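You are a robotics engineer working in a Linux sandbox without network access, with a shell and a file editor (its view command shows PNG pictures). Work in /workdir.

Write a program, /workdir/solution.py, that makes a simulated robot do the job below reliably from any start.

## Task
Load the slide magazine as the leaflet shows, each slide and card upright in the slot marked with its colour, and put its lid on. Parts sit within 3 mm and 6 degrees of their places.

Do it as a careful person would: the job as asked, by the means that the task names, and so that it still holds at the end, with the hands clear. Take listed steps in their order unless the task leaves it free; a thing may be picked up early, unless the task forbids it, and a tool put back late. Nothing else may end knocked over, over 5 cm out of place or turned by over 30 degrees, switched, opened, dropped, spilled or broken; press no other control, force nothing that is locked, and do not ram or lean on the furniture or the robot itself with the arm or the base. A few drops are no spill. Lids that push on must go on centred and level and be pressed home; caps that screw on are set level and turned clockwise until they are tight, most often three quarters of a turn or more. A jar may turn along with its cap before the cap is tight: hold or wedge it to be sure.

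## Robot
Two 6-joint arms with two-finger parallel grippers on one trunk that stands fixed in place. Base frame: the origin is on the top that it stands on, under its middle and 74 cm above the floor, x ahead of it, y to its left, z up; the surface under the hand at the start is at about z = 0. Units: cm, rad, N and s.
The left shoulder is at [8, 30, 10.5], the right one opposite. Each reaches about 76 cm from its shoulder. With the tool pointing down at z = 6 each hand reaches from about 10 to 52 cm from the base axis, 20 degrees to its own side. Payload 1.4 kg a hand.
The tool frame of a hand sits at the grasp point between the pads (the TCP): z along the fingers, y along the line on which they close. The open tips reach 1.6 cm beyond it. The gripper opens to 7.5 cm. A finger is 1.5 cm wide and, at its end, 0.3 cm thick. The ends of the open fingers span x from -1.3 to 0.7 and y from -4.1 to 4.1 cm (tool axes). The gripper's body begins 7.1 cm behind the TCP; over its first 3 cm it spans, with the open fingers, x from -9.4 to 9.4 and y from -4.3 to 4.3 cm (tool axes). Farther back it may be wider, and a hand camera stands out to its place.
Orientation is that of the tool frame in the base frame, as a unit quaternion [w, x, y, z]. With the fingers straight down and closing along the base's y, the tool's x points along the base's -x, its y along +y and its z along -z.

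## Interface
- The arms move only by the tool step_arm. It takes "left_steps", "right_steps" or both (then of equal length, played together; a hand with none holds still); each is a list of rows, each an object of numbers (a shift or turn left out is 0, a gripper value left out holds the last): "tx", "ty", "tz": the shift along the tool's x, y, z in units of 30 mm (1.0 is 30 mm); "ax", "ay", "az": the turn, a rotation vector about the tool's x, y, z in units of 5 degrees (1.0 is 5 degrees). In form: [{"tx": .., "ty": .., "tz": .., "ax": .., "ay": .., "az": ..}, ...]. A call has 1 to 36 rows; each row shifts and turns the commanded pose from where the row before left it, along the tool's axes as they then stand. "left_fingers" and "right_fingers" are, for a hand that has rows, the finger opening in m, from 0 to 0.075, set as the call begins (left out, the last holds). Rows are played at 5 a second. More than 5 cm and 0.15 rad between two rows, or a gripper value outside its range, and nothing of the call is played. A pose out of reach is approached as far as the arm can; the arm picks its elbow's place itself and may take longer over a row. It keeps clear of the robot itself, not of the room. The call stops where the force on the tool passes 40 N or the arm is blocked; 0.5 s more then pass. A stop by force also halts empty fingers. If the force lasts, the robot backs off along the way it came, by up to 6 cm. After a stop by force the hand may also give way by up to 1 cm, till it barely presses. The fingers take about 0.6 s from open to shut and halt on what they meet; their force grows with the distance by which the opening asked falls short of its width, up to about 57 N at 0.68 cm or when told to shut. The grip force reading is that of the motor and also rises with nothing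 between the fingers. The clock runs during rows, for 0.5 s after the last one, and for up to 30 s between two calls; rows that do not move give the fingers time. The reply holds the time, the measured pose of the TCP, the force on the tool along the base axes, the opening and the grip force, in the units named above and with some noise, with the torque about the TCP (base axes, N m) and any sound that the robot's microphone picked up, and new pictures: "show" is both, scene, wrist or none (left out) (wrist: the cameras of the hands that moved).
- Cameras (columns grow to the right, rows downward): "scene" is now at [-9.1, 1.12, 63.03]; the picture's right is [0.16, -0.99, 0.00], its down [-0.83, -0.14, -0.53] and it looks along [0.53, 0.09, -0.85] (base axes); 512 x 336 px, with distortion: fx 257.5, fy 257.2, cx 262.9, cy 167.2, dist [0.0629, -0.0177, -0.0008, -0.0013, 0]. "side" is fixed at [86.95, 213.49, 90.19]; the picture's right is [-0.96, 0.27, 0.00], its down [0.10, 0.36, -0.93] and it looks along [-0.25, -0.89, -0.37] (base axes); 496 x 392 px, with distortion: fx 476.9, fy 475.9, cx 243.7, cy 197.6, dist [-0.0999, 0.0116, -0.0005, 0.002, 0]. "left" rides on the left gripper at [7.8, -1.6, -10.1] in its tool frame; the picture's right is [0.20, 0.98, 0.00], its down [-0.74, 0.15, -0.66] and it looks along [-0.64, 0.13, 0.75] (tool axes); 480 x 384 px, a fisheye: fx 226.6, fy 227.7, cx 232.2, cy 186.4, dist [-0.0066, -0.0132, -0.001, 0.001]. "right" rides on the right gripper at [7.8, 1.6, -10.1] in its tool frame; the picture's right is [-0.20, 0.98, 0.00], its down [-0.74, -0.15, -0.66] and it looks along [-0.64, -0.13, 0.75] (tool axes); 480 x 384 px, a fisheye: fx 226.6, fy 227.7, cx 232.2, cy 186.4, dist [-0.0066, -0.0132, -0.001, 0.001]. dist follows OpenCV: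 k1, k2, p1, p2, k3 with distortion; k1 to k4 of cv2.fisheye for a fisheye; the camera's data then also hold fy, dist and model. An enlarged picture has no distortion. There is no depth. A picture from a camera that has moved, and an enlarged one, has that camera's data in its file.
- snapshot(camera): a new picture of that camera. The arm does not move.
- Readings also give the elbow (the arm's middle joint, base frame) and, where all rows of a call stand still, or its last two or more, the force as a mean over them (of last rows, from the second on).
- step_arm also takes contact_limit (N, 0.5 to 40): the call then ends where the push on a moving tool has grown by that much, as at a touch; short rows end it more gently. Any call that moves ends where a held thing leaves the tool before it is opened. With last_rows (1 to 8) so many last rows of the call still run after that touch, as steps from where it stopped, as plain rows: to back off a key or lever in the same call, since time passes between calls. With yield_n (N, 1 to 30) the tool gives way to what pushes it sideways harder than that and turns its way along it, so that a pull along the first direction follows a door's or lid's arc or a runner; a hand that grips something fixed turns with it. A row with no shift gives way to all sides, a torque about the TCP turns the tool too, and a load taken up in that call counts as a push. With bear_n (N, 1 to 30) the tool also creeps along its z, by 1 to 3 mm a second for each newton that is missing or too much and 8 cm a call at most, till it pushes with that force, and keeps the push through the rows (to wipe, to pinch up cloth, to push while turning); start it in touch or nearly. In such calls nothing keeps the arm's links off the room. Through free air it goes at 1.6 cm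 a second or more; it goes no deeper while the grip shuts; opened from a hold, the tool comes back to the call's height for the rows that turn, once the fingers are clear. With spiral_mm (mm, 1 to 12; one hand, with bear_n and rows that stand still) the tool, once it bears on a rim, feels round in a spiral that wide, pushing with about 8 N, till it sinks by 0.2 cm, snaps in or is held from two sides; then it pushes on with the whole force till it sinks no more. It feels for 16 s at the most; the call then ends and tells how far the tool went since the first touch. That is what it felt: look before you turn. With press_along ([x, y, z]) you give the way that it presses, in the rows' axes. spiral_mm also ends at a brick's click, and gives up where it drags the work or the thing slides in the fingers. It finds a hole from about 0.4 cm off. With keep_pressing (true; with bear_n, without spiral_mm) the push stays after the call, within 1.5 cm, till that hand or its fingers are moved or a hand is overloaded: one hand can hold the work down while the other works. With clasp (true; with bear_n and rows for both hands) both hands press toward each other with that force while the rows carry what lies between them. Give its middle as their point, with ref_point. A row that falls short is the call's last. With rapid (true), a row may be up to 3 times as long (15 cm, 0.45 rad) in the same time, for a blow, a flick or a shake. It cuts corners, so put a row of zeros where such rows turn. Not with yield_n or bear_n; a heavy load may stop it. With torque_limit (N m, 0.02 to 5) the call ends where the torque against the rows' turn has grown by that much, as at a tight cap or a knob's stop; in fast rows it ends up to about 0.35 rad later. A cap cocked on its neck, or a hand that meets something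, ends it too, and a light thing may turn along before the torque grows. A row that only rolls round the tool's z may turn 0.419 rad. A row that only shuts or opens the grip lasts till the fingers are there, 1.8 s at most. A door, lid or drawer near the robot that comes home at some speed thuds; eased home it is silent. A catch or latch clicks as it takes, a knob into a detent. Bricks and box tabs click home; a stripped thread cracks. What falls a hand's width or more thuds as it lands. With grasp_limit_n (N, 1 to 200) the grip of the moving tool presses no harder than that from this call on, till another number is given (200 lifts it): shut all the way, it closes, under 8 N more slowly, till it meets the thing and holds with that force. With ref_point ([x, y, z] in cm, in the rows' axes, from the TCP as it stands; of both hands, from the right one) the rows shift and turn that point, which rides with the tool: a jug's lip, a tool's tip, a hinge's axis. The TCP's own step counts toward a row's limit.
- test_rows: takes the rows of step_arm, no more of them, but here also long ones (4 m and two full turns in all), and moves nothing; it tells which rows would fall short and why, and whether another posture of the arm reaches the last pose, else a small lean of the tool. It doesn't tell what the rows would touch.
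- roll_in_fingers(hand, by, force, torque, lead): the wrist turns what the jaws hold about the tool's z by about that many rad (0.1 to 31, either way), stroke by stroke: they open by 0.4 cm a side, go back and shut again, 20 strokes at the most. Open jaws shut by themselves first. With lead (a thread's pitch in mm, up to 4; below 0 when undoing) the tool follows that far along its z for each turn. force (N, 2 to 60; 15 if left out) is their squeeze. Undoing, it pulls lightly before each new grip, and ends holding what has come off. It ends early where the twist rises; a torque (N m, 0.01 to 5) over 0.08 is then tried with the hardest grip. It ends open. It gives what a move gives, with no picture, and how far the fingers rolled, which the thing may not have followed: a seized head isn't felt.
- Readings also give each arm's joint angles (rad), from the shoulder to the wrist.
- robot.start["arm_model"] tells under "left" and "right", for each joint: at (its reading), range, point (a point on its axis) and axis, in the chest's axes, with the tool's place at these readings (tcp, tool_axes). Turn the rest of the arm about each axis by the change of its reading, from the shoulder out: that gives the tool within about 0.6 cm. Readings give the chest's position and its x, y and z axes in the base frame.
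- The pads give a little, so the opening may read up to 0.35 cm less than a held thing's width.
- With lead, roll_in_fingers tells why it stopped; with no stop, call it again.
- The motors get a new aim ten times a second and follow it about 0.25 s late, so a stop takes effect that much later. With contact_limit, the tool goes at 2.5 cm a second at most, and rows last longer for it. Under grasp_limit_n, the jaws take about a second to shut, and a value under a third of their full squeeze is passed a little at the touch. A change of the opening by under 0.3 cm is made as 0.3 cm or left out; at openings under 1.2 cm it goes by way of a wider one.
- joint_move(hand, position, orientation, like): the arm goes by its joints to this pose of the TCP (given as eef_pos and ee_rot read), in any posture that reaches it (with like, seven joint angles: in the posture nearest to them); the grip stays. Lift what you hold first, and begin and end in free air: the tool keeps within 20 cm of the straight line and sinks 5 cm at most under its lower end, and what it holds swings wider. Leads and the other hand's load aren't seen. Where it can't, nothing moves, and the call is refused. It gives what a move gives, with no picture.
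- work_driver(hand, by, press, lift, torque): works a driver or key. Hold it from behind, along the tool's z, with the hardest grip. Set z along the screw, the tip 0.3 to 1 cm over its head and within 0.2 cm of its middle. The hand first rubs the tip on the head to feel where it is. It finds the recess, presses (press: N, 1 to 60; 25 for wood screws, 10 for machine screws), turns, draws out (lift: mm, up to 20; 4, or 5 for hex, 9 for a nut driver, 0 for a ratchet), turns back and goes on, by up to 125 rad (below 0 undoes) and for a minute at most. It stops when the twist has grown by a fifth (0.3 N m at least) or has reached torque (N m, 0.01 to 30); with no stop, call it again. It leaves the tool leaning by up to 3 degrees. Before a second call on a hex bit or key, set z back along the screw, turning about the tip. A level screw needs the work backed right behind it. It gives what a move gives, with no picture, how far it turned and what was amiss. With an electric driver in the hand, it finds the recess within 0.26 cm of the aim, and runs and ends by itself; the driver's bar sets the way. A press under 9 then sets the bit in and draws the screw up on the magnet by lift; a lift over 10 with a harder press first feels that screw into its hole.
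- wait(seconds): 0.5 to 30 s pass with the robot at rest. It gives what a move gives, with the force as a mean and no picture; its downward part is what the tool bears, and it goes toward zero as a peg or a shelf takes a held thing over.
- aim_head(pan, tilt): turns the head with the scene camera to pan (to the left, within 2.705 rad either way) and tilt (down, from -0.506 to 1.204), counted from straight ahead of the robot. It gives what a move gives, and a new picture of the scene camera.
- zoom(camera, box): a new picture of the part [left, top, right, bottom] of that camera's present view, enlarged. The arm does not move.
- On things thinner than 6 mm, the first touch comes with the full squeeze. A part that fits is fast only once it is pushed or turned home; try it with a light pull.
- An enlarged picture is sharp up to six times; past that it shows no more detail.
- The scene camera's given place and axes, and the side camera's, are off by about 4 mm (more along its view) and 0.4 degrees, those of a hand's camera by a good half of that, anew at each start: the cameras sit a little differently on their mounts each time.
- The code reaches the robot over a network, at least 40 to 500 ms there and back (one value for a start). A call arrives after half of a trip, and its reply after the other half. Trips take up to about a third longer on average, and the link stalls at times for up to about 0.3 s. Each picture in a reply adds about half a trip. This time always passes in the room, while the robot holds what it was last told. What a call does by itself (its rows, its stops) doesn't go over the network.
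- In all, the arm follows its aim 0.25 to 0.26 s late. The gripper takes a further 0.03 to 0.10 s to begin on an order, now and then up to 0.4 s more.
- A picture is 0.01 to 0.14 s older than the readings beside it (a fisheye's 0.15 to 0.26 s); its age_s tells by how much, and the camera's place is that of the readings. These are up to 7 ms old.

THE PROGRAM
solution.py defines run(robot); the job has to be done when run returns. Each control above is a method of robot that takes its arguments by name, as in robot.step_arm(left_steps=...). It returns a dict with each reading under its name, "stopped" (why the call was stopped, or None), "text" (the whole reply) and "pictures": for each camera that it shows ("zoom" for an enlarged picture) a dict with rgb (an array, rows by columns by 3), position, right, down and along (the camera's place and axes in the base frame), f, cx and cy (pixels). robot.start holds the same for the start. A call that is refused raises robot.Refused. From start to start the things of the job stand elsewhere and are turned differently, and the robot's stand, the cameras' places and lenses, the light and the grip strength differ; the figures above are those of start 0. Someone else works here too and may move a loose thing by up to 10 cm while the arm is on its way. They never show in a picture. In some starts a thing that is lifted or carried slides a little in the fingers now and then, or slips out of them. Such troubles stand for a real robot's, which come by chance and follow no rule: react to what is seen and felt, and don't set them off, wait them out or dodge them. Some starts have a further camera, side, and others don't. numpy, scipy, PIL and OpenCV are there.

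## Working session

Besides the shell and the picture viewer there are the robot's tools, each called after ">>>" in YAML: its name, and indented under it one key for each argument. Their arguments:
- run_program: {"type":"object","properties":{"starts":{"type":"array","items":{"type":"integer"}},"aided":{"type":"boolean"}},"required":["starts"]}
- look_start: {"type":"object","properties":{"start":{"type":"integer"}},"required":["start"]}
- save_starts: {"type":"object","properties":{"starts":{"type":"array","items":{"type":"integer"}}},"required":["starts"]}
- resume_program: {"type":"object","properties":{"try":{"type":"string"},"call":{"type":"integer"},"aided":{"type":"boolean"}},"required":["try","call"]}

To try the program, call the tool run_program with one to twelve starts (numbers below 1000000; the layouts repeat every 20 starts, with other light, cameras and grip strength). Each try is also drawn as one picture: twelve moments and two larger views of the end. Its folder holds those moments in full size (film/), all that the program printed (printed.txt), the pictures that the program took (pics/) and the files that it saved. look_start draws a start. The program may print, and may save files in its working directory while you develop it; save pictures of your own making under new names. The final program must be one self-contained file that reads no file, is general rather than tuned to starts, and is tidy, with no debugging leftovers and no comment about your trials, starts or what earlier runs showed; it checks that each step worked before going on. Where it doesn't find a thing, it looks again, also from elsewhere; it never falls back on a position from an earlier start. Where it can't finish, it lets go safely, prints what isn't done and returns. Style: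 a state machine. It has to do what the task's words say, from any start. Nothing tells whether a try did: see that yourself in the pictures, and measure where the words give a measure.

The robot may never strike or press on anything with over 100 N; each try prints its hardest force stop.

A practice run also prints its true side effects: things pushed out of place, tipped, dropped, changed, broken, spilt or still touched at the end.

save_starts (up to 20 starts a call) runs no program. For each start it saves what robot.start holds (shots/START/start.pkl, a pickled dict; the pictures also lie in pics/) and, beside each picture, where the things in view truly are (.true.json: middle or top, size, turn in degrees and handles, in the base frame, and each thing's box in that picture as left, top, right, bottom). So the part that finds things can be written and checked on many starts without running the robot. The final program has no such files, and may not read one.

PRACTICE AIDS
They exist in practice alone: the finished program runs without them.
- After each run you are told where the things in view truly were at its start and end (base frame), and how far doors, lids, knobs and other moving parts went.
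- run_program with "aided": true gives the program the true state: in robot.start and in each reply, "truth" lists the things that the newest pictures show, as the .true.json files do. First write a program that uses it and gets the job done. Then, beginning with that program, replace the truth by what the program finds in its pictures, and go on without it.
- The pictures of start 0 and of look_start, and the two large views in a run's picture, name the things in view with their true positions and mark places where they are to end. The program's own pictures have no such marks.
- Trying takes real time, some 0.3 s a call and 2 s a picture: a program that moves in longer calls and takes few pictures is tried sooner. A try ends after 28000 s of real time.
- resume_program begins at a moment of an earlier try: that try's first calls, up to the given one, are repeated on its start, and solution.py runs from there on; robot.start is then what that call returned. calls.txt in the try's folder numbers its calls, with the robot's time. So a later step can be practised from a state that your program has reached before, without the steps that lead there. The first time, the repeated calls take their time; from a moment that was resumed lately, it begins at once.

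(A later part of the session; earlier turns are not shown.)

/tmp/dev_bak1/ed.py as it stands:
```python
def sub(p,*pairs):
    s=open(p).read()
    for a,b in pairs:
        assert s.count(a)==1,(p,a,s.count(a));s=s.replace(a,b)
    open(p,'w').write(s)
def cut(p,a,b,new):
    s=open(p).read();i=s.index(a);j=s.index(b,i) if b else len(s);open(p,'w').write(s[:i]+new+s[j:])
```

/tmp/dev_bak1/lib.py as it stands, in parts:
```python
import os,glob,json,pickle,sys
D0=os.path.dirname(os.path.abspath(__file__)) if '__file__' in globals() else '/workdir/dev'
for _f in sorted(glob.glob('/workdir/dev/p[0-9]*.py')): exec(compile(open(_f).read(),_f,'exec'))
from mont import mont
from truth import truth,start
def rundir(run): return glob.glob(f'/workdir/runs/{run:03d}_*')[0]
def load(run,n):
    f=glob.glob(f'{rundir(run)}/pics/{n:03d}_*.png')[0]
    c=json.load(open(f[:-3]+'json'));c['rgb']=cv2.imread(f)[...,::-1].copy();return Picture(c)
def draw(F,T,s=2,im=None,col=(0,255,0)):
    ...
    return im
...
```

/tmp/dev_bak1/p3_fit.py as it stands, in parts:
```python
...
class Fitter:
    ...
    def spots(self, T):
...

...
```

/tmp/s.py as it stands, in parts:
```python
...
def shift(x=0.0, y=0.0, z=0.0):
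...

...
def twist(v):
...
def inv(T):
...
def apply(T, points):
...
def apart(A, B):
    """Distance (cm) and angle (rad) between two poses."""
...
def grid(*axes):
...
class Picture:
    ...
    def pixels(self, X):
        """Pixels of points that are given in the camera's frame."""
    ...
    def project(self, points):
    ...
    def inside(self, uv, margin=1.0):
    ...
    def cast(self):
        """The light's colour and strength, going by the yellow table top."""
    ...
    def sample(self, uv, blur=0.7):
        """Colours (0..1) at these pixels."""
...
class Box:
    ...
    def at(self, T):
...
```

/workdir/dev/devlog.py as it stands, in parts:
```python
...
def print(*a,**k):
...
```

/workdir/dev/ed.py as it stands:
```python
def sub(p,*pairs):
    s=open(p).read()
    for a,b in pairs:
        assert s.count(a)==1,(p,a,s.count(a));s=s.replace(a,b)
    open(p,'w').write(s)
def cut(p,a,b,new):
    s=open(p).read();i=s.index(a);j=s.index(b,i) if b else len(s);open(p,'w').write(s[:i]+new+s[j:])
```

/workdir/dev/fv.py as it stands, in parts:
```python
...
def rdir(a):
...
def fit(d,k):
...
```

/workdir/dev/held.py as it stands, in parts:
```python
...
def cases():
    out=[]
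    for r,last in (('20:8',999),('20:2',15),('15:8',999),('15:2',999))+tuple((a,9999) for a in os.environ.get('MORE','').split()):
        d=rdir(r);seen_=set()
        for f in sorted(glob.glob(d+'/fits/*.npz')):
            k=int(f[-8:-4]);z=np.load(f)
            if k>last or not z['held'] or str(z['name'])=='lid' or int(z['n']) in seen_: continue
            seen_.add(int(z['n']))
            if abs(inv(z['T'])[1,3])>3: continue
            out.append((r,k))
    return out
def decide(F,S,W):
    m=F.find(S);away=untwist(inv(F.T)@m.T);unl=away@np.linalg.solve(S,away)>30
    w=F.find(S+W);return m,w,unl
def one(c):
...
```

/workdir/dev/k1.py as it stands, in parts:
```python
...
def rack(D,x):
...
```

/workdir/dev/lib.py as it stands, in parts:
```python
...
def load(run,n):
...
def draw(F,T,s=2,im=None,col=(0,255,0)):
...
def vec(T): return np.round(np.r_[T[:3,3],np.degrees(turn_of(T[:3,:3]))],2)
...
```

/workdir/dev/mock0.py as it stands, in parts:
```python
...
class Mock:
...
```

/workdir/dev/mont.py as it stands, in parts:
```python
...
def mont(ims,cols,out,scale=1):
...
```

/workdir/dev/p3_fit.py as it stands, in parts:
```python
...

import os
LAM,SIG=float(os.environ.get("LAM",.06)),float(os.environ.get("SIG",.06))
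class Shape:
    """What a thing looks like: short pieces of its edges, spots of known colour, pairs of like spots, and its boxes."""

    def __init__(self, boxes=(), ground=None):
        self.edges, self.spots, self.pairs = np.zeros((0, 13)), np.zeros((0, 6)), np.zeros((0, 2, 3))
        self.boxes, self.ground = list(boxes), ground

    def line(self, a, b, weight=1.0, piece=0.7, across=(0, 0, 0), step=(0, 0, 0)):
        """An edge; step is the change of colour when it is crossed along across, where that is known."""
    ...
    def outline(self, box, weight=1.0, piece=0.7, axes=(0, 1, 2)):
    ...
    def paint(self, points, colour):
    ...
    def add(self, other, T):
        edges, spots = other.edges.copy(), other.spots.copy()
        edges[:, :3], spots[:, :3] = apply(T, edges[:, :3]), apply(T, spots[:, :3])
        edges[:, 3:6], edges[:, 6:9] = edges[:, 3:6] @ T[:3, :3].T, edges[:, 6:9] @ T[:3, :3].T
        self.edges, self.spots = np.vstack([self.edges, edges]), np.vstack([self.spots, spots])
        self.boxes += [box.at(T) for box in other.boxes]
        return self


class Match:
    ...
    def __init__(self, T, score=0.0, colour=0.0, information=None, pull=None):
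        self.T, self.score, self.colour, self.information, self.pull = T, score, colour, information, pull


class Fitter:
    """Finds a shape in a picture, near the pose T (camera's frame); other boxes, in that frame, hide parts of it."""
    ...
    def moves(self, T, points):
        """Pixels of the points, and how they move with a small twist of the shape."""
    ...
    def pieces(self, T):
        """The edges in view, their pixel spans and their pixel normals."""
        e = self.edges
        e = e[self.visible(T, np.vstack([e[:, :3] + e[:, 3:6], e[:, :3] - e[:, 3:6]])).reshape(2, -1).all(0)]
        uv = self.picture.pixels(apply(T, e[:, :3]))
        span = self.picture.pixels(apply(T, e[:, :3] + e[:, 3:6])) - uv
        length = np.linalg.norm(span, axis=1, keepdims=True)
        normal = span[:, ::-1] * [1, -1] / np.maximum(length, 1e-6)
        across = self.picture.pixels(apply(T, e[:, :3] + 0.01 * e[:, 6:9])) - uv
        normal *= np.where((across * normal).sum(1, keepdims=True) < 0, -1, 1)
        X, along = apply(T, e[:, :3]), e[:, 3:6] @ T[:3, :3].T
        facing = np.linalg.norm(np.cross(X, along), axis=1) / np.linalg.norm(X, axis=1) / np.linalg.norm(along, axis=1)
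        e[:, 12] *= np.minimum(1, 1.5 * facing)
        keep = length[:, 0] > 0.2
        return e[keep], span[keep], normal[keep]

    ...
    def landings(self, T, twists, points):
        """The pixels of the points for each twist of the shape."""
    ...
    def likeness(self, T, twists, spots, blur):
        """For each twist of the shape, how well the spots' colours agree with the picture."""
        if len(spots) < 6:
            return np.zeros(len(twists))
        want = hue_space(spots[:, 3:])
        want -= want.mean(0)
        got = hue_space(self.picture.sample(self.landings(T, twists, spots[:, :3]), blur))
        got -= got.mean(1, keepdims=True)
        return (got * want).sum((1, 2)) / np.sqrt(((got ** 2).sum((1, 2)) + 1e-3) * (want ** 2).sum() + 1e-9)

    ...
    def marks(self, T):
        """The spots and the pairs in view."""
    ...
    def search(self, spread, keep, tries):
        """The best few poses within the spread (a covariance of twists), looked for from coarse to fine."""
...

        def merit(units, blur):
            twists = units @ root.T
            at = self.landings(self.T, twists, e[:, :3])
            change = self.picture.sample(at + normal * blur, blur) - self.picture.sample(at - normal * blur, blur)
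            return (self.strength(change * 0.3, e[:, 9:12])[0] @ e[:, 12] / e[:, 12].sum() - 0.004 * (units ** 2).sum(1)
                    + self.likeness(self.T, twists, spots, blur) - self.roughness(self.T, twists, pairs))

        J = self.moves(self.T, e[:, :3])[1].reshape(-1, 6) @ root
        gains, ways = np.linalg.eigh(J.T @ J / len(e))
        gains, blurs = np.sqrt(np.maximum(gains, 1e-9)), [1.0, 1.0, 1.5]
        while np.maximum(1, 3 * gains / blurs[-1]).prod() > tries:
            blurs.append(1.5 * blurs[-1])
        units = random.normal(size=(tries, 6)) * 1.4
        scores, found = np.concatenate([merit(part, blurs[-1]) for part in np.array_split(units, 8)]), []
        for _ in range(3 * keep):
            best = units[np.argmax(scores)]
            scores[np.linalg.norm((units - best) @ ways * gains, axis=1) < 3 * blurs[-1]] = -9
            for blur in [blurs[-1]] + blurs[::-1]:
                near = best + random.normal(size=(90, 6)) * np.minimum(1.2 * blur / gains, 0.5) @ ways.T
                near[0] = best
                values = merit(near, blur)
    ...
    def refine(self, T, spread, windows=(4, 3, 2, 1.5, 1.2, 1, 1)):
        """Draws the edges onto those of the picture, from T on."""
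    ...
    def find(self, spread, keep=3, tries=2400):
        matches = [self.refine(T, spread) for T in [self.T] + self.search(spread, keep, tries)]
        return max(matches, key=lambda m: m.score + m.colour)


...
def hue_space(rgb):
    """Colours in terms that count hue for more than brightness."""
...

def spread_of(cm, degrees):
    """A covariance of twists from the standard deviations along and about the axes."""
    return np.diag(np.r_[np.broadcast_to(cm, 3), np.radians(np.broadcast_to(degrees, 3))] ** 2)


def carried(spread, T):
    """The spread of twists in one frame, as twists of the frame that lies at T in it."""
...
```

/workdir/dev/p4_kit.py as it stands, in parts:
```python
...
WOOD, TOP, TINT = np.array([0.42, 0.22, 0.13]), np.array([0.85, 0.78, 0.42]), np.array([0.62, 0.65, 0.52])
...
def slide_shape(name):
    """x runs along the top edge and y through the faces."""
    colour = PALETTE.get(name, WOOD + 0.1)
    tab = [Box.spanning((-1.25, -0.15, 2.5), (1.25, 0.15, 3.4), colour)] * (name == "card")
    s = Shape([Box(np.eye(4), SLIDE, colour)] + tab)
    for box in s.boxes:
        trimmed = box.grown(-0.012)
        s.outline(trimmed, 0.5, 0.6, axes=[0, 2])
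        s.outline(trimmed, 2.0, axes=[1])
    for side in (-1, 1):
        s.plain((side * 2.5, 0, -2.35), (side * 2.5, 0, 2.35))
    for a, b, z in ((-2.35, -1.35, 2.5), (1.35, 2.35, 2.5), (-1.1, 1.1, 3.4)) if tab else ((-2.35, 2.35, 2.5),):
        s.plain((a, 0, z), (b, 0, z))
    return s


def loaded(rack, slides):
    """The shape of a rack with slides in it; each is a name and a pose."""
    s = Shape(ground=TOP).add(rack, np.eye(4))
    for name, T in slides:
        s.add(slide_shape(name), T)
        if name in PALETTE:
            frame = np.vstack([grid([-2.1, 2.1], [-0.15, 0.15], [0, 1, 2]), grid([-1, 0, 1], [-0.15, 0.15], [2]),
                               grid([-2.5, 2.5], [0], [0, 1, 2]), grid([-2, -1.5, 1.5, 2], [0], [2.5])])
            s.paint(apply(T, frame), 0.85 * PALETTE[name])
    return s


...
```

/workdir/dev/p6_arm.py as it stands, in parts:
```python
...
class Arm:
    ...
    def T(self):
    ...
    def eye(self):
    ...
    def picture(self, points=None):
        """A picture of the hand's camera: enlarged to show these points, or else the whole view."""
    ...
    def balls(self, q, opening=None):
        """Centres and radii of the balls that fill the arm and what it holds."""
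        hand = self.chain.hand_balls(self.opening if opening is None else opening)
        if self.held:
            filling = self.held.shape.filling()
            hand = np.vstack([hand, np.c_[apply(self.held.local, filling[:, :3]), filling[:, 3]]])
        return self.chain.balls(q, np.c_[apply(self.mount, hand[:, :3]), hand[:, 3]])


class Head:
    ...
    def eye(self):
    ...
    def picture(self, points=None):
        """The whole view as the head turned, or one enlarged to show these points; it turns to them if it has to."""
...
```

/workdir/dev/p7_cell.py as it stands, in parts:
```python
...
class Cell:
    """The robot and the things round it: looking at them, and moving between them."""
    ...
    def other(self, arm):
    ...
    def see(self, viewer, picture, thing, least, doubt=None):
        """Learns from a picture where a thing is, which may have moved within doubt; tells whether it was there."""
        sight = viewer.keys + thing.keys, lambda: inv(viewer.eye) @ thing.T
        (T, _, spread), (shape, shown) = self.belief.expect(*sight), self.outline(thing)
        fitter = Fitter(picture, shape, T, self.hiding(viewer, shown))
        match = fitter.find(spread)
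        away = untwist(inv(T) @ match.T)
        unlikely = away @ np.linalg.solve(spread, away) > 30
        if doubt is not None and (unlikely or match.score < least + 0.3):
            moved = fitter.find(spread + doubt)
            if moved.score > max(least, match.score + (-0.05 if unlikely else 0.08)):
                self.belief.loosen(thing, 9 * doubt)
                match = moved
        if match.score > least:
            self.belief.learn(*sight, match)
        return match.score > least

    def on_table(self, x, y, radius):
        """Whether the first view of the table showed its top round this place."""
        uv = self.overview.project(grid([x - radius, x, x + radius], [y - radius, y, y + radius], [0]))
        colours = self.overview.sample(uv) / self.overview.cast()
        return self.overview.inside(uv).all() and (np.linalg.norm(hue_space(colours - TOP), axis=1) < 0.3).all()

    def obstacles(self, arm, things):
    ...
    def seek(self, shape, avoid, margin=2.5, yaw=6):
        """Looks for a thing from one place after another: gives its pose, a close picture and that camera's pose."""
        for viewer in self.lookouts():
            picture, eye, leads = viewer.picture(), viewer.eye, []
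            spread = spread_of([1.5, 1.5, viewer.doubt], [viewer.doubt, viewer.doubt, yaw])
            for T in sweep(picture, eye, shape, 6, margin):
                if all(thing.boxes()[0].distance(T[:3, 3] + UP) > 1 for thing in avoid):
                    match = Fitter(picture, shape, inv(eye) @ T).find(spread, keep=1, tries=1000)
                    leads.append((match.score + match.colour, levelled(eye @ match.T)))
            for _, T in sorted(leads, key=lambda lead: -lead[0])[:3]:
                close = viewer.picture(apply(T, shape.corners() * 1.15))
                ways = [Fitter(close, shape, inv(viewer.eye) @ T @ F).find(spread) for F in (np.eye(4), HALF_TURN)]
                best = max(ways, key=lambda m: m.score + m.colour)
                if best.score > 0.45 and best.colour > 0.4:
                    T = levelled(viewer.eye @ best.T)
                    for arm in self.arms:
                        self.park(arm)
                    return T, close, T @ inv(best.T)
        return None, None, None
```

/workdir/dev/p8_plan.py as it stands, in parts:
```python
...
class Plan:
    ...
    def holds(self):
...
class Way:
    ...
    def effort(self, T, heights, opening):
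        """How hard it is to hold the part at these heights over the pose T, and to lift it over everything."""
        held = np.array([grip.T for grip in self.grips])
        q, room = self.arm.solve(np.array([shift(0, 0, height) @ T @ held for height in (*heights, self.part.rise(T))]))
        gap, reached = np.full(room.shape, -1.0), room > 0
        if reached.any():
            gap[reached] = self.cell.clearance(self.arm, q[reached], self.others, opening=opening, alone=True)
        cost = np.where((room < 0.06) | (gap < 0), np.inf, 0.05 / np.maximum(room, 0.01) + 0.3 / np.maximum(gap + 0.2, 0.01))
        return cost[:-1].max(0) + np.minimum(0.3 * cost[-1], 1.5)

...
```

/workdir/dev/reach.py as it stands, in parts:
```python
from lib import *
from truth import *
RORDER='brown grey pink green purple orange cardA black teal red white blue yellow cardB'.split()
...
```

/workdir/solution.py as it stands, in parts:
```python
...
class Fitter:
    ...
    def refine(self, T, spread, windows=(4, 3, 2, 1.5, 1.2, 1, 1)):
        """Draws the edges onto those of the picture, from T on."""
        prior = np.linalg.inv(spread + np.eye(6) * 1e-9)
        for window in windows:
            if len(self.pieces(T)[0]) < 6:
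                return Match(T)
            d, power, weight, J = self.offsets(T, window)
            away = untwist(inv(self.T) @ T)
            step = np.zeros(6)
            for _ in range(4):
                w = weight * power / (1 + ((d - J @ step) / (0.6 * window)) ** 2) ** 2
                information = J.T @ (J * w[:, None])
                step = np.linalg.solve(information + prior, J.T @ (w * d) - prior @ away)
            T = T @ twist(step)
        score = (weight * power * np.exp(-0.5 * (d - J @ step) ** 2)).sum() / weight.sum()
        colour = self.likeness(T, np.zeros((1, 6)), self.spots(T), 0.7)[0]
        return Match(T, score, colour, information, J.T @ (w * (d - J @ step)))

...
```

```bash
cd /workdir/dev; LAM=.06 SIG=.06 python3 held.py >/dev/null; cat > t.py <<'E'
from fv import *
cs,R=pickle.load(open('/tmp/held.pkl','rb'))
bad=lambda e:(np.abs(e)>[.2,.35,2.5]).any(-1)
n=0
for c,r in zip(cs,R):
    for t in (1,2):
        if bad(r[t,9:12]):
            n+=1
            if n%2: print(c,np.load(rdir(c[0])+f'/fits/{c[1]:04d}.npz')['name'],'true',r[0,1:3].round(2),'got',r[t,3:5].round(2),r[t,9:12].round(2),'start',r[t,6:9].round(2))
E
python3 t.py
```

```text
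('20:8', 9) brown true [ 0.74 -0.13] got [ 0.77 -0.12] [ 0.22  0.12 -1.58] start [-0.35 -0.02  6.59]
('20:8', 72) purple true [ 0.71 -0.26] got [ 0.6  -0.27] [-0.22  0.08  3.26] start [0.23 0.53 3.83]
('20:8', 89) orange true [ 0.77 -0.2 ] got [ 0.69 -0.21] [ 0.14 -0.12 -2.67] start [ 0.03 -0.38 -1.34]
('20:8', 131) teal true [ 0.8  -0.32] got [ 0.6  -0.28] [ 0.31 -0.28 -2.89] start [ 0.63 -0.68 -4.2 ]
('20:8', 167) white true [ 0.79 -0.48] got [ 0.73 -0.47] [-0.04  0.42 -0.38] start [-0.11  0.12 -3.02]
('20:8', 177) blue true [ 0.82 -0.28] got [ 0.71 -0.23] [-0.31  0.26  2.5 ] start [-0.72  0.55  4.65]
('20:8', 181) blue true [ 0.77 -0.3 ] got [ 0.58 -0.26] [ 0.22 -0.53 -5.67] start [ 0.9   0.11 -3.47]
('20:8', 198) yellow true [ 0.81 -0.32] got [ 0.8 -0.3] [-0.21  0.14  2.84] start [ 0.37  0.23 -4.58]
('20:8', 201) yellow true [ 0.79 -0.37] got [ 0.69 -0.37] [-0.29  0.21  2.85] start [-1.2   0.35  8.28]
('20:8', 211) card true [ 0.73 -0.16] got [ 0.46 -0.04] [-0.48  0.01 10.52] start [-0.14  0.08  4.82]
('20:2', 15) brown true [ 0.54 -0.24] got [ 0.62 -0.44] [0.54 0.27 9.21] start [ 0.54  0.39 -1.57]
('15:8', 22) grey true [ 0.81 -0.17] got [ 0.71 -0.18] [0.11 0.17 2.52] start [0.14 0.29 4.94]
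('15:8', 27) grey true [ 0.74 -0.16] got [ 0.76 -0.16] [ 0.16 -0.31 -4.13] start [-0.04 -0.32 -3.86]
('15:8', 38) pink true [ 0.69 -0.21] got [ 0.74 -0.18] [-0.2  -0.04  0.33] start [-0.34 -0.06 -1.09]
('15:8', 42) pink true [ 0.85 -0.22] got [ 0.64 -0.2 ] [-0.45  0.36  6.75] start [-0.62  0.82  5.22]
('15:8', 69) purple true [ 0.67 -0.26] got [ 0.54 -0.23] [ 0.29 -0.35 -8.25] start [  0.66  -0.09 -10.64]
('15:8', 84) orange true [ 0.7  -0.34] got [ 0.46 -0.32] [0.02 0.27 4.6 ] start [-0.28  0.13  9.46]
('15:8', 112) black true [ 0.88 -0.05] got [ 0.86 -0.06] [ 0.29  0.06 -2.96] start [ 0.57  0.42 -8.82]
('15:8', 117) black true [ 0.67 -0.07] got [ 0.6  -0.02] [-0.25 -0.36  3.5 ] start [-0.47 -0.34  5.4 ]
('15:8', 145) red true [ 0.83 -0.32] got [ 0.71 -0.33] [-0.13  0.15  4.43] start [-0.27 -0.09  8.42]
('15:8', 159) white true [ 0.79 -0.31] got [ 0.73 -0.27] [-0.12  0.08  4.05] start [ 0.35 -0.24 -1.01]
('15:8', 163) white true [ 0.75 -0.42] got [ 0.65 -0.43] [-0.18  0.03  4.19] start [ 0.09 -0.37 -1.42]
('15:8', 179) blue true [ 0.65 -0.38] got [ 0.6  -0.37] [-0.23  0.23  1.83] start [-0.35  0.19  3.01]
('15:8', 193) yellow true [ 0.84 -0.64] got [ 0.83 -0.52] [0.   0.37 0.31] start [ 0.25  0.01 -2.67]
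('15:2', 8) brown true [ 0.65 -0.28] got [ 0.72 -0.29] [0.09 0.48 0.4 ] start [0.06 0.51 5.65]
('15:2', 15) brown true [ 0.56 -0.44] got [ 0.52 -0.23] [ -0.09   0.22 -10.01] start [ 0.57  0.3  -1.49]
('15:2', 31) grey true [ 0.65 -0.3 ] got [ 0.5  -0.36] [ 0.21 -0.02 -0.34] start [ 0.37 -0.31 -1.04]
('15:2', 63) green true [ 0.73 -0.26] got [ 0.51 -0.36] [-0.12 -1.29  2.04] start [-0.85 -0.87  6.64]
('15:2', 113) card true [ 0.7  -0.34] got [ 0.58 -0.27] [ 0.21 -0.1  -1.37] start [ 1.52 -0.21 -9.79]
('15:2', 147) teal true [ 0.87 -0.13] got [ 0.84 -0.07] [0.2  0.11 0.1 ] start [ 0.26  0.07 -1.47]
('15:2', 185) white true [ 0.81 -0.23] got [ 0.62 -0.17] [ 0.01 -0.15 -3.39] start [-0.14 -0.11 -3.44]
```

```bash
cd /workdir/dev; cat > t.py <<'E'
from fv import *
ims=[]
for r,k in (('20:8',167),('15:8',193),('15:2',15),('20:8',201),('20:8',131),('15:2',113)):
    z=fit(rdir(r),k);F=z['F'];T=F.refine(F.T,z['S']).T;P=F.marks(T)[1];uv=F.picture.pixels(apply(T,P))
    got=F.picture.sample(uv,1.0);ch=np.linalg.norm(hue_space(got[:,0]-got[:,1]),axis=1);print(r,k,(ch*100).round().astype(int))
    c=uv.reshape(-1,2).mean(0).astype(int);im=cv2.resize(F.picture.rgb[...,::-1],None,fx=2,fy=2,interpolation=cv2.INTER_CUBIC)
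    for p in uv.reshape(-1,2): cv2.circle(im,tuple(((p+.5)*2).astype(int).tolist()),1,(0,255,0),-1)
    ims.append(im[60:760,2*c[0]-110:2*c[0]+110])
mont(ims,6,'/workdir/v/a.png')
E
python3 t.py
```

```text
20:8 167 [17  5  5  4  3  2  2  1  1  1  1  1  1  0 13 28 34 23 15 11]
15:8 193 [40 15  5  9  5  3  3  4  3  1  0  0  1  1  1 18 31 40 34 24 13  7]
15:2 15 [ 1  3  5  6  5  3  1  0  1  0  1  1  0  1  1  1  2 10 22  8  3  2  2  0  1  2  5 15 19  8]
20:8 201 [ 1  2  2  2  1  1  1  2  3  4  3  2  0  0  0  2  3  3 32 22 14 19 15]
20:8 131 [ 1  1  1  0  0  0  1  1  0  1  1  1  1  1  0  1  1  1 10 16 21 26 23 12]
15:2 113 [27  8  1  1  3  3  4  4  3  2  1  1  1  1  0  2  3  7 24 27]
```

View /workdir/v/a.png

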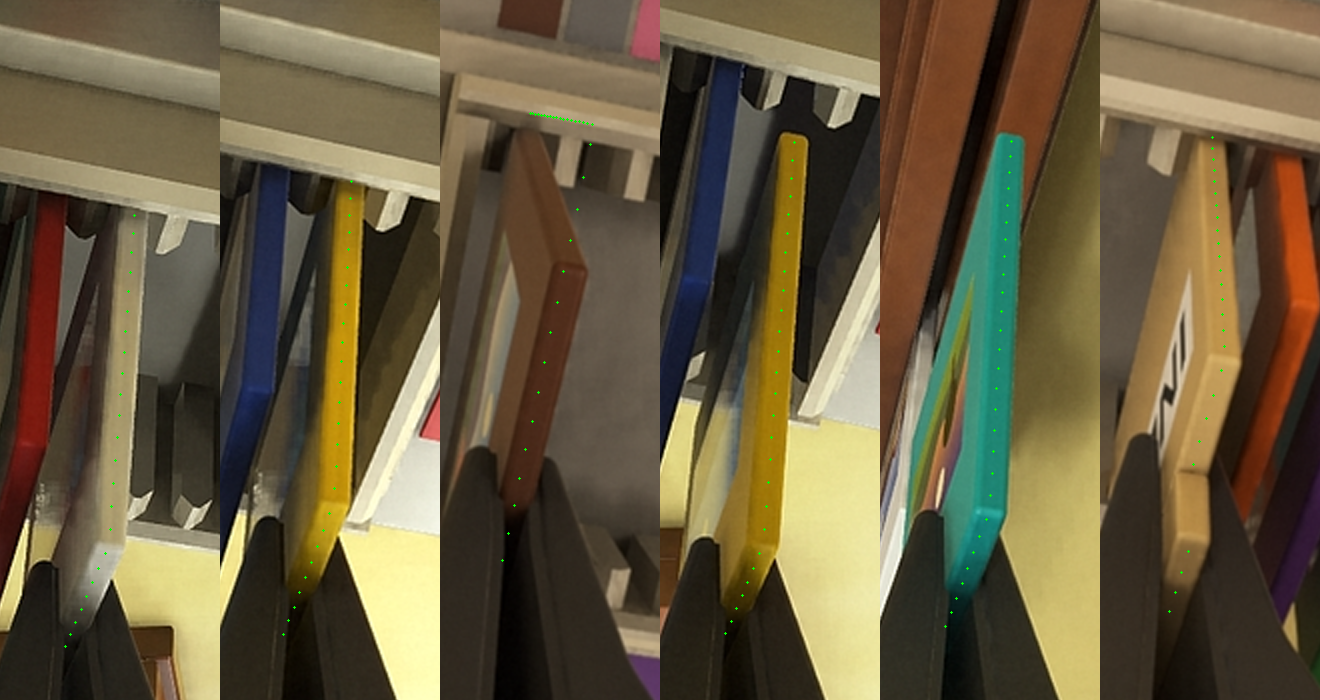

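```bash
cd /workdir/dev; cp /tmp/dev_bak1/p3_fit.py /tmp/dev_bak1/p4_kit.py .; python3 - <<'E'
from ed import *
sub('held.py',("if k>last or","if k>last or r=='15:2' and 14<k<24 or"))
sub('p3_fit.py',
('''        keep = length[:, 0] > 0.2
''','''        X, along = apply(T, e[:, :3]), e[:, 3:6] @ T[:3, :3].T
        facing = np.linalg.norm(np.cross(X, along), axis=1) / np.linalg.norm(X, axis=1) / np.linalg.norm(along, axis=1)
        e[:, 12] *= np.minimum(1, 1.5 * facing)
        keep = length[:, 0] > 0.2
'''),
('''        want = hue_space(spots[:, 3:])
        want -= want.mean(0)
        got = hue_space(self.picture.sample(self.landings(T, twists, spots[:, :3]), blur))
        got -= got.mean(1, keepdims=True)
''','''        want, at = hue_space(spots[:, 3:]), self.landings(T, twists, spots[:, :3])
        if not np.ptp(want, axis=0).any():
            got = hue_space(self.picture.sample(at, 1.0))
            middle = np.median(got, axis=1)
            uneven = ((got - middle[:, None]) ** 2).sum(-1) / (SIG * np.linalg.norm(middle, axis=1, keepdims=True) + S0) ** 2
            unlike = (np.cross(middle, want[0]) ** 2).sum(1) / ((middle ** 2).sum(1) + 1e-6) / (want[0] @ want[0]) / HUE ** 2
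            return -LAM * (uneven / (1 + uneven)).mean(1) - 0.3 * unlike / (1 + unlike)
        got = hue_space(self.picture.sample(at, blur))
        want, got = want - want.mean(0), got - got.mean(1, keepdims=True)
'''),
('''self.spots(T), 0.7)[0]''','''self.spots(self.T), 0.7)[0]'''),
('''        J = self.moves(self.T, e[:, :3])[1].reshape(-1, 6) @ root
        gains, ways = np.linalg.eigh(J.T @ J / len(e))
''','''        J = self.moves(self.T, e[:, :3])[1].reshape(-1, 6) @ root
        gains, ways = np.linalg.eigh(J.T @ J / len(e))
        if NRM:
            J = np.einsum("ni,nij->nj", normal, self.moves(self.T, e[:, :3])[1]) @ root
            gains, ways = np.linalg.eigh(J.T @ (J * e[:, 12:]) / e[:, 12].sum())
'''),
('class Shape:','import os\nLAM,SIG,S0,HUE,NRM=[float(os.environ.get(k,v)) for k,v in (("LAM",1),("SIG",.2),("S0",.04),("HUE",.4),("NRM",0))]\nclass Shape:'))
sub('p4_kit.py',
('''        s.outline(trimmed, 2.0, axes=[1])
    return s
''','''        s.outline(trimmed, 2.0, axes=[1])
    s.paint(grid([-2.5, 2.5], [0], np.linspace(-2.35, 2.35, 20)), colour)
    return s
'''),
('''        s.add(slide_shape(name), T)
''','''        s.add(slide_shape(name), T)
'''))
sub('p3_fit.py',('''        edges, spots = other.edges.copy(), other.spots.copy()
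        edges[:, :3], spots[:, :3] = apply(T, edges[:, :3]), apply(T, spots[:, :3])
''','''        """Takes in the edges and boxes of another shape."""
        edges = other.edges.copy()
        edges[:, :3] = apply(T, edges[:, :3])
'''),('''        self.edges, self.spots = np.vstack([self.edges, edges]), np.vstack([self.spots, spots])
''','''        self.edges = np.vstack([self.edges, edges])
'''),('''        self.boxes += [box.at(T) for box in other.boxes]
        return self
''','''        self.boxes += [box.at(T) for box in other.boxes]
'''))
sub('p4_kit.py',('''    s = Shape(ground=TOP).add(rack, np.eye(4))
''','''    s = Shape(rack.boxes, TOP)
    s.edges, s.spots = rack.edges, rack.spots
'''))
E
for v in "1 0" "1 1" ".5 1"; do set -- $v; echo $v; LAM=$1 NRM=$2 python3 held.py | sed -n '1p;3,4p'; done
```

```text
1 0
167 cases 81 s; still: wide off 0 gains []
0.04 false 0 slips: narrow off 289 left off 35 of which wide off 33
0.08 false 0 slips: narrow off 289 left off 36 of which wide off 33
1 1
167 cases 84 s; still: wide off 0 gains []
0.04 false 0 slips: narrow off 289 left off 35 of which wide off 34
0.08 false 0 slips: narrow off 289 left off 36 of which wide off 34
.5 1
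167 cases 83 s; still: wide off 0 gains []
0.04 false 0 slips: narrow off 289 left off 34 of which wide off 33
0.08 false 0 slips: narrow off 289 left off 36 of which wide off 33
```

```bash
cd /workdir/dev; cat > t2.py <<'E'
from fv import *
cs,R=pickle.load(open('/tmp/held.pkl','rb'))
bad=lambda e:(np.abs(e)>[.2,.35,2.5]).any(-1)
n=0
for c,r in zip(cs,R):
    for t in (1,2):
        if bad(r[t,9:12]):
            print(c,np.load(rdir(c[0])+f'/fits/{c[1]:04d}.npz')['name'],'true',r[0,1:3].round(2),'got',r[t,3:5].round(2),r[t,9:12].round(2),'start',r[t,6:9].round(2))
E
python3 t2.py | awk 'NR%2'; python3 - <<'E'
from ed import *
sub('held.py',("w=F.find(S+W);return","w=F.find(S+W,int(os.environ.get('KEEP',3)))\n    if os.environ.get('TWO'): w=Fitter(F.picture,F.shape,w.T,F.hiding).find(S+W*float(os.environ['TWO']))\n    return"))
E
for v in "3 .2" "8"; do set -- $v; echo $v; LAM=.7 KEEP=$1 TWO=$2 python3 held.py | sed -n '1p;3,4p'; done
```

```text
('20:8', 9) brown true [ 0.74 -0.03] got [ 0.77 -0.05] [ 0.22  0.12 -1.63] start [-0.35 -0.02  6.58]
('20:8', 60) green true [ 0.7  -0.09] got [ 0.57 -0.17] [0.   0.46 1.55] start [ 0.68  0.55 -4.28]
('20:8', 108) card true [ 0.71 -0.11] got [ 0.73 -0.11] [-0.2   0.01  1.12] start [-0.22 -0.1  -8.12]
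('20:2', 15) brown true [ 0.55 -0.04] got [ 0.44 -0.08] [ 0.21  0.36 -1.16] start [ 0.54  0.39 -1.57]
('15:8', 23) grey true [ 0.89 -0.14] got [ 0.8  -0.13] [-0.11  0.13  4.58] start [ 0.   -0.21  8.18]
('15:8', 27) grey true [ 0.74 -0.15] got [ 0.68 -0.16] [ 0.02 -0.41  1.51] start [ 0.25 -0.35  0.69]
('15:8', 38) pink true [ 0.69 -0.1 ] got [ 0.74 -0.1 ] [-0.2  -0.04  0.33] start [-0.34 -0.06 -1.09]
('15:8', 42) pink true [ 0.85 -0.11] got [ 0.65 -0.16] [-0.4   0.33  6.16] start [-0.62  0.82  5.22]
('15:8', 101) card true [ 0.81 -0.13] got [ 0.58 -0.17] [ 0.24  0.26 -4.4 ] start [ 0.39  0.83 -2.43]
('15:8', 113) black true [ 0.84 -0.17] got [ 0.82 -0.18] [ 0.26  0.11 -1.26] start [ 1.51 -0.21 -9.81]
('15:8', 142) red true [ 0.82 -0.1 ] got [ 0.76 -0.04] [-0.02  0.13  3.07] start [0.03 0.9  0.87]
('15:8', 148) red true [ 0.83 -0.14] got [ 0.75 -0.19] [ 0.31  0.32 -6.18] start [ 0.64  0.37 -9.33]
('15:8', 193) yellow true [ 0.84 -0.09] got [ 0.82 -0.05] [0.   0.37 0.3 ] start [ 0.25  0.01 -2.67]
('15:2', 8) brown true [ 0.65 -0.04] got [ 0.71 -0.04] [0.1  0.56 0.48] start [0.16 0.86 0.74]
('15:2', 113) card true [ 0.7  -0.11] got [ 0.59 -0.08] [ 0.21 -0.1  -1.35] start [ 1.52 -0.21 -9.79]
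('15:2', 153) teal true [ 0.63 -0.12] got [ 0.47 -0.12] [ 0.07 -0.17 -3.62] start [-0.22 -0.19 -2.62]
('15:2', 203) blue true [ 0.56 -0.09] got [ 0.32 -0.15] [ 0.22  0.36 -8.73] start [ 0.18  0.35 -9.01]
3 .2
167 cases 134 s; still: wide off 0 gains []
0.04 false 0 slips: narrow off 289 left off 28 of which wide off 28
0.08 false 0 slips: narrow off 289 left off 30 of which wide off 28
8
167 cases 135 s; still: wide off 1 gains [-0.02]
0.04 false 0 slips: narrow off 289 left off 33 of which wide off 33
0.08 false 0 slips: narrow off 289 left off 35 of which wide off 33
```

```bash
cd /workdir/dev; python3 - <<'E'
from ed import *
sub('held.py',("int(os.environ.get('KEEP',3)))","int(os.environ.get('KEEP',3)),int(os.environ.get('TRIES',2400)))"))
E
for v in "3 20000 0" "3 20000 1"; do set -- $v; echo $v; LAM=.7 KEEP=$1 TRIES=$2 NRM=$3 python3 held.py | sed -n '1p;3,4p'; done; python3 t2.py
```

```text
3 20000 0
167 cases 105 s; still: wide off 0 gains []
0.04 false 0 slips: narrow off 289 left off 33 of which wide off 32
0.08 false 0 slips: narrow off 289 left off 34 of which wide off 32
3 20000 1
167 cases 103 s; still: wide off 0 gains []
0.04 false 0 slips: narrow off 289 left off 33 of which wide off 32
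0.08 false 0 slips: narrow off 289 left off 34 of which wide off 32
('20:8', 15) brown true [ 0.78 -0.07] got [ 0.65 -0.16] [-0.01  1.09 -0.08] start [ 0.54  0.39 -1.59]
('20:8', 60) green true [ 0.7  -0.11] got [ 0.57 -0.21] [0.   0.46 1.56] start [ 0.68  0.55 -4.28]
('20:8', 89) orange true [ 0.77 -0.03] got [ 0.69 -0.02] [ 0.15 -0.13 -2.76] start [ 0.03 -0.38 -1.34]
('20:8', 108) card true [ 0.71 -0.13] got [ 0.73 -0.12] [-0.2   0.01  1.1 ] start [-0.22 -0.1  -8.12]
('20:8', 203) yellow true [ 0.83 -0.08] got [ 0.75 -0.06] [-0.    0.51 -1.43] start [ 0.17  0.35 -9.12]
('20:2', 15) brown true [ 0.55 -0.04] got [ 0.44 -0.1 ] [ 0.21  0.36 -1.16] start [ 0.55  0.39 -1.57]
('15:8', 22) grey true [ 0.81 -0.15] got [ 0.71 -0.15] [0.11 0.17 2.52] start [0.14 0.29 4.94]
('15:8', 23) grey true [ 0.89 -0.16] got [ 0.8  -0.14] [-0.12  0.13  4.79] start [ 0.   -0.21  8.18]
('15:8', 25) grey true [ 0.82 -0.16] got [ 0.57 -0.13] [ 0.04 -0.12  4.78] start [ 0.97  0.07 -3.73]
('15:8', 27) grey true [ 0.74 -0.17] got [ 0.76 -0.17] [ 0.15 -0.31 -4.07] start [-0.04 -0.32 -3.86]
('15:8', 27) grey true [ 0.74 -0.17] got [ 0.68 -0.19] [ 0.02 -0.41  1.51] start [ 0.25 -0.35  0.69]
('15:8', 35) pink true [ 0.78 -0.08] got [ 0.9  -0.08] [-0.22 -0.03  0.49] start [-0.18 -0.58 -0.11]
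('15:8', 38) pink true [ 0.69 -0.11] got [ 0.74 -0.1 ] [-0.2  -0.04  0.34] start [-0.34 -0.06 -1.09]
('15:8', 38) pink true [ 0.69 -0.11] got [ 0.74 -0.1 ] [-0.21 -0.04  0.27] start [ 0.24 -0.18 -6.09]
('15:8', 42) pink true [ 0.85 -0.11] got [ 0.64 -0.19] [-0.45  0.36  6.74] start [-0.62  0.82  5.22]
('15:8', 56) green true [ 0.69 -0.13] got [ 0.64 -0.16] [ 0.15 -0.13 -2.81] start [ 0.23 -0.15 -5.94]
('15:8', 101) card true [ 0.81 -0.16] got [ 0.59 -0.21] [ 0.23  0.24 -4.16] start [ 0.39  0.83 -2.43]
('15:8', 112) black true [ 0.88 -0.18] got [ 0.86 -0.17] [ 0.29  0.06 -3.03] start [ 0.57  0.42 -8.83]
('15:8', 113) black true [ 0.84 -0.18] got [ 0.81 -0.19] [ 0.25  0.11 -1.24] start [ 1.51 -0.21 -9.81]
('15:8', 117) black true [ 0.67 -0.18] got [ 0.6  -0.15] [-0.26 -0.36  3.52] start [-0.47 -0.34  5.4 ]
('15:8', 142) red true [ 0.82 -0.13] got [ 0.76 -0.05] [-0.02  0.13  3.02] start [0.03 0.9  0.87]
('15:8', 145) red true [ 0.83 -0.16] got [ 0.71 -0.17] [-0.13  0.14  4.35] start [-0.27 -0.09  8.42]
('15:8', 148) red true [ 0.83 -0.19] got [ 0.71 -0.24] [ 0.51  0.35 -8.21] start [ 0.64  0.37 -9.33]
('15:8', 179) blue true [ 0.65 -0.11] got [ 0.65 -0.13] [ 0.09  0.43 -4.19] start [ 0.05  0.61 -0.86]
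('15:2', 8) brown true [ 0.65 -0.04] got [ 0.72 -0.04] [0.09 0.48 0.4 ] start [0.06 0.51 5.65]
('15:2', 8) brown true [ 0.65 -0.04] got [ 0.71 -0.04] [0.1  0.56 0.48] start [0.16 0.86 0.74]
('15:2', 80) purple true [ 0.71 -0.16] got [ 0.36 -0.11] [ 0.6   0.43 -7.73] start [  1.08   0.6  -10.23]
('15:2', 113) card true [ 0.7  -0.13] got [ 0.58 -0.09] [ 0.21 -0.1  -1.34] start [ 1.52 -0.21 -9.79]
('15:2', 135) black true [ 0.53 -0.19] got [ 0.39 -0.19] [-0.01 -1.25  3.35] start [ 0.01 -1.1   3.79]
('15:2', 153) teal true [ 0.63 -0.13] got [ 0.48 -0.13] [ 0.08 -0.17 -3.64] start [-0.22 -0.19 -2.62]
('15:2', 185) white true [ 0.81 -0.19] got [ 0.62 -0.19] [ 0.01 -0.15 -3.39] start [-0.15 -0.11 -3.44]
('15:2', 203) blue true [ 0.56 -0.09] got [ 0.32 -0.18] [ 0.22  0.36 -8.65] start [ 0.18  0.35 -9.01]
```

```bash
cd /workdir/dev; cat > t.py <<'E'
from fv import *
ims=[]
for r,k in (('15:8',42),('15:8',148),('15:2',185),('15:8',101)):
  z=fit(rdir(r),k);F=z['F'];S=z['S'];ref=F.refine(F.T,S).T;rng=np.random.default_rng(k);P=shift(0,0,2.1)
  W=carried(spread_of([.4,0,.4],[0,8,0]),inv(P))
  for t in (1,2):
    slip=P@twist(np.r_[rng.normal()*.3,0,rng.normal()*.4,0,np.radians(rng.normal()*4),0])@inv(P)
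    T=ref@inv(slip);G=Fitter(F.picture,F.shape,T,F.hiding);w=G.find(S+W)
    if apart(w.T,ref)[1]<.04: continue
    print(r,k,'slip',vec(slip),'from truth',vec(inv(ref)@G.refine(ref,S+W).T),round(G.refine(ref,S+W).score,2))
    for C in G.search(S+W,3,2400): m=G.refine(C,S+W);print('   ',vec(inv(ref)@C),vec(inv(ref)@m.T),round(m.score,2))
    im=draw(G,w.T,2);c=F.picture.pixels(ref[:3,3]).astype(int);ims.append(im[60:760,2*c[0]-150:2*c[0]+150])
mont(ims,6,'/workdir/v/a.png')
E
LAM=.7 python3 t.py
```

```text
15:8 42 slip [ 0.47  0.   -0.77  0.   -5.21  0.  ] from truth [-0.15 -0.01  0.34 -0.03  6.75  0.04] 0.64
    [-0.08 -0.02  0.76 -0.8  13.27  0.07] [-0.15 -0.01  0.34 -0.03  6.75  0.04] 0.64
    [-0.57 -0.07  0.63 -0.79 13.36 -0.33] [-0.15 -0.01  0.34 -0.03  6.72  0.04] 0.65
    [-0.34 -0.05  0.75 -1.07 14.55 -0.44] [-0.15 -0.01  0.34 -0.03  6.8   0.04] 0.64
15:8 148 slip [-0.28  0.   -0.3   0.    9.34  0.  ] from truth [ 0.15 -0.    0.33  0.   -8.15  0.04] 0.7
    [-0.44 -0.05  0.94  0.13 -4.63 -0.3 ] [ 0.16 -0.    0.33  0.   -8.18  0.04] 0.71
    [-0.39 -0.04  0.94 -0.03 -5.47 -0.2 ] [ 0.15 -0.    0.32  0.   -8.1   0.04] 0.7
    [ -0.47  -0.05   0.66   0.39 -11.38   0.  ] [ 0.16 -0.    0.33  0.   -8.14  0.04] 0.7
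15:8 148 slip [ 0.35  0.    0.06  0.   -4.89  0.  ] from truth [-0.07 -0.   -0.06 -0.    2.4  -0.04] 0.78
    [-0.37 -0.04 -0.09 -0.23  6.77 -0.44] [-0.07 -0.   -0.06 -0.    2.28 -0.04] 0.78
    [-0.29 -0.02 -0.02  0.17  5.17 -0.39] [-0.06 -0.   -0.06 -0.    2.32 -0.05] 0.78
    [-0.33 -0.04 -0.13 -0.23  7.88 -0.51] [-0.07 -0.   -0.06 -0.    2.34 -0.04] 0.78
15:2 185 slip [0.3  0.   0.1  0.   3.44 0.  ] from truth [-0.14  0.   -0.16 -0.02 -3.45  0.01] 0.59
    [-0.12  0.01 -0.11 -0.21 -1.88  0.18] [-0.14  0.   -0.16 -0.03 -3.37  0.02] 0.6
    [ 0.01 -0.   -0.09 -0.44 -2.25  0.08] [-0.14  0.   -0.16 -0.02 -3.45  0.01] 0.59
    [-0.06 -0.01 -0.03 -0.37 -0.64  0.32] [-0.14  0.   -0.16 -0.02 -3.47  0.02] 0.6
15:8 101 slip [-0.33  0.   -0.81  0.    2.41  0.  ] from truth [ 0.05  0.    0.24  0.04 -4.33  0.03] 0.58
    [ 0.13  0.02  0.35  0.4  -6.57 -0.18] [ 0.05  0.    0.28  0.04 -4.92  0.01] 0.54
    [ 0.25  0.02  0.14  0.11 -3.89 -0.36] [ 0.05  0.    0.25  0.04 -4.37  0.03] 0.58
    [ 0.24  0.02  0.13 -0.11 -3.44 -0.43] [ 0.05  0.    0.25  0.04 -4.4   0.03] 0.58
```

View /workdir/v/a.png

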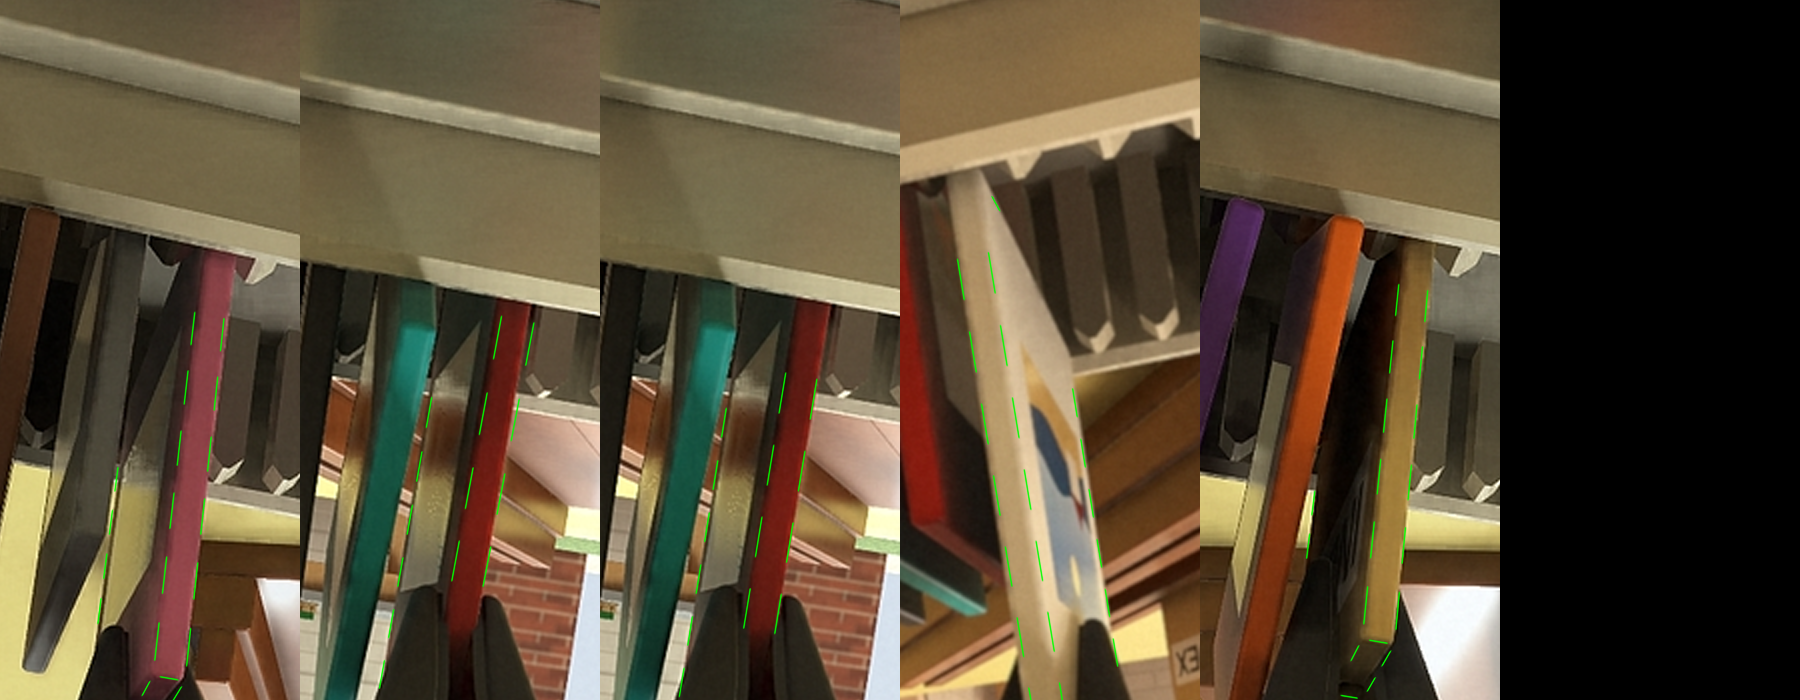

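```bash
cd /workdir/dev; python3 - <<'E'
from ed import *
cut('p3_fit.py','import os\nLAM','class Shape:','')
cut('p3_fit.py','        if NRM:','        gains, blurs =','')
cut('p3_fit.py','        want, at = hue_space(spots[:, 3:])','        got = hue_space(self.picture.sample(at, blur))','''        want, at = hue_space(spots[:, 3:]), self.landings(T, twists, spots[:, :3])
        if not np.ptp(want, axis=0).any():
            return -unevenness(hue_space(self.picture.sample(at, 1.0)), want[0])
''')
sub('p3_fit.py',('''def spread_of(cm''','''def unevenness(got, want):
    """For each row of colours, how far it is from an even shade of the wanted one, from 0 to 1."""
    middle = np.median(got, axis=1)
    size = np.linalg.norm(middle, axis=1) + 1e-3
    uneven = ((got - middle[:, None]) ** 2).sum(-1) / (0.2 * size[:, None] + 0.04) ** 2
    unlike = (np.linalg.norm(np.cross(middle, want), axis=1) / size / np.linalg.norm(want) / 0.4) ** 2
    return 0.7 * (uneven / (1 + uneven)).mean(1) + 0.3 * unlike / (1 + unlike)


def spread_of(cm'''),
('''        self.T, self.score, self.colour, self.information, self.pull = T, score, colour, information, pull
''','''        self.T, self.score, self.colour, self.information, self.pull = T, score, colour, information, pull
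        self.merit = score + colour if score else -1.0
'''),
('key=lambda m: m.score + m.colour)','key=lambda m: m.merit)'))
sub('p7_cell.py',
('''        if doubt is not None and (unlikely or match.score < least + 0.3):
            moved = fitter.find(spread + doubt)
            if moved.score > max(least, match.score + (-0.05 if unlikely else 0.08)):
''','''        if doubt is not None:
            moved = fitter.find(spread + doubt)
            if moved.score > least and moved.merit > match.merit + (-0.05 if unlikely else 0.08):
'''),
('leads.append((match.score + match.colour,','leads.append((match.merit,'),
('key=lambda m: m.score + m.colour)','key=lambda m: m.merit)'),
('''        colours = self.overview.sample(uv) / self.overview.cast()
        return self.overview.inside(uv).all() and (np.linalg.norm(hue_space(colours - TOP), axis=1) < 0.3).all()
''','''        shades = self.overview.sample(uv) / self.overview.cast() / TOP
        return self.overview.inside(uv).all() and (np.ptp(shades, axis=1) < 0.22 * shades.mean(1)).all()
'''))
sub('p6_arm.py',('''        """Centres and radii of the balls that fill the arm and what it holds."""''','''        """Centres and radii of the balls that fill the arm: with what it holds, or else at the given opening."""'''),
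('''        if self.held:
            filling''','''        if self.held and opening is None:
            filling'''))
sub('p8_plan.py',('''        cost = np.where((room < 0.06) | (gap < 0), np.inf, 0.05 / np.maximum(room, 0.01) + 0.3 / np.maximum(gap + 0.2, 0.01))
''','''        barred = (room < 0.02) | (gap < -0.4) if self.arm.held else (room < 0.06) | (gap < 0)
        cost = np.where(barred, np.inf, 0.05 / np.maximum(room, 0.01) + 0.3 / np.maximum(gap + 0.2, 0.05))
'''))
E
cat > t.py <<'E'
from lib import *
from mock0 import Mock
ims=[]
for n in (17,2,9,13,5,10):
  j=Cell(Mock(n));j.overview=j.head.wide
  im=j.overview.rgb[...,::-1].copy()
  for x in range(-10,70,4):
   for y in range(-70,80,4):
    uv=j.overview.project(np.array([[x,y,0.]]))[0]
    cv2.circle(im,(int(uv[0]),int(uv[1])),1,(0,120,0) if j.on_table(x,y,0) else (0,0,255),-1)
  ims.append(im)
mont(ims,3,'/workdir/v/a.png')
E
python3 t.py; ./b.sh; timeout 500 python3 mock.py 17 | tail -3
```

```text
Trouble: the lid can't be brought to its place
Trouble: the lid can't be brought to its place
Not in place: lid
```

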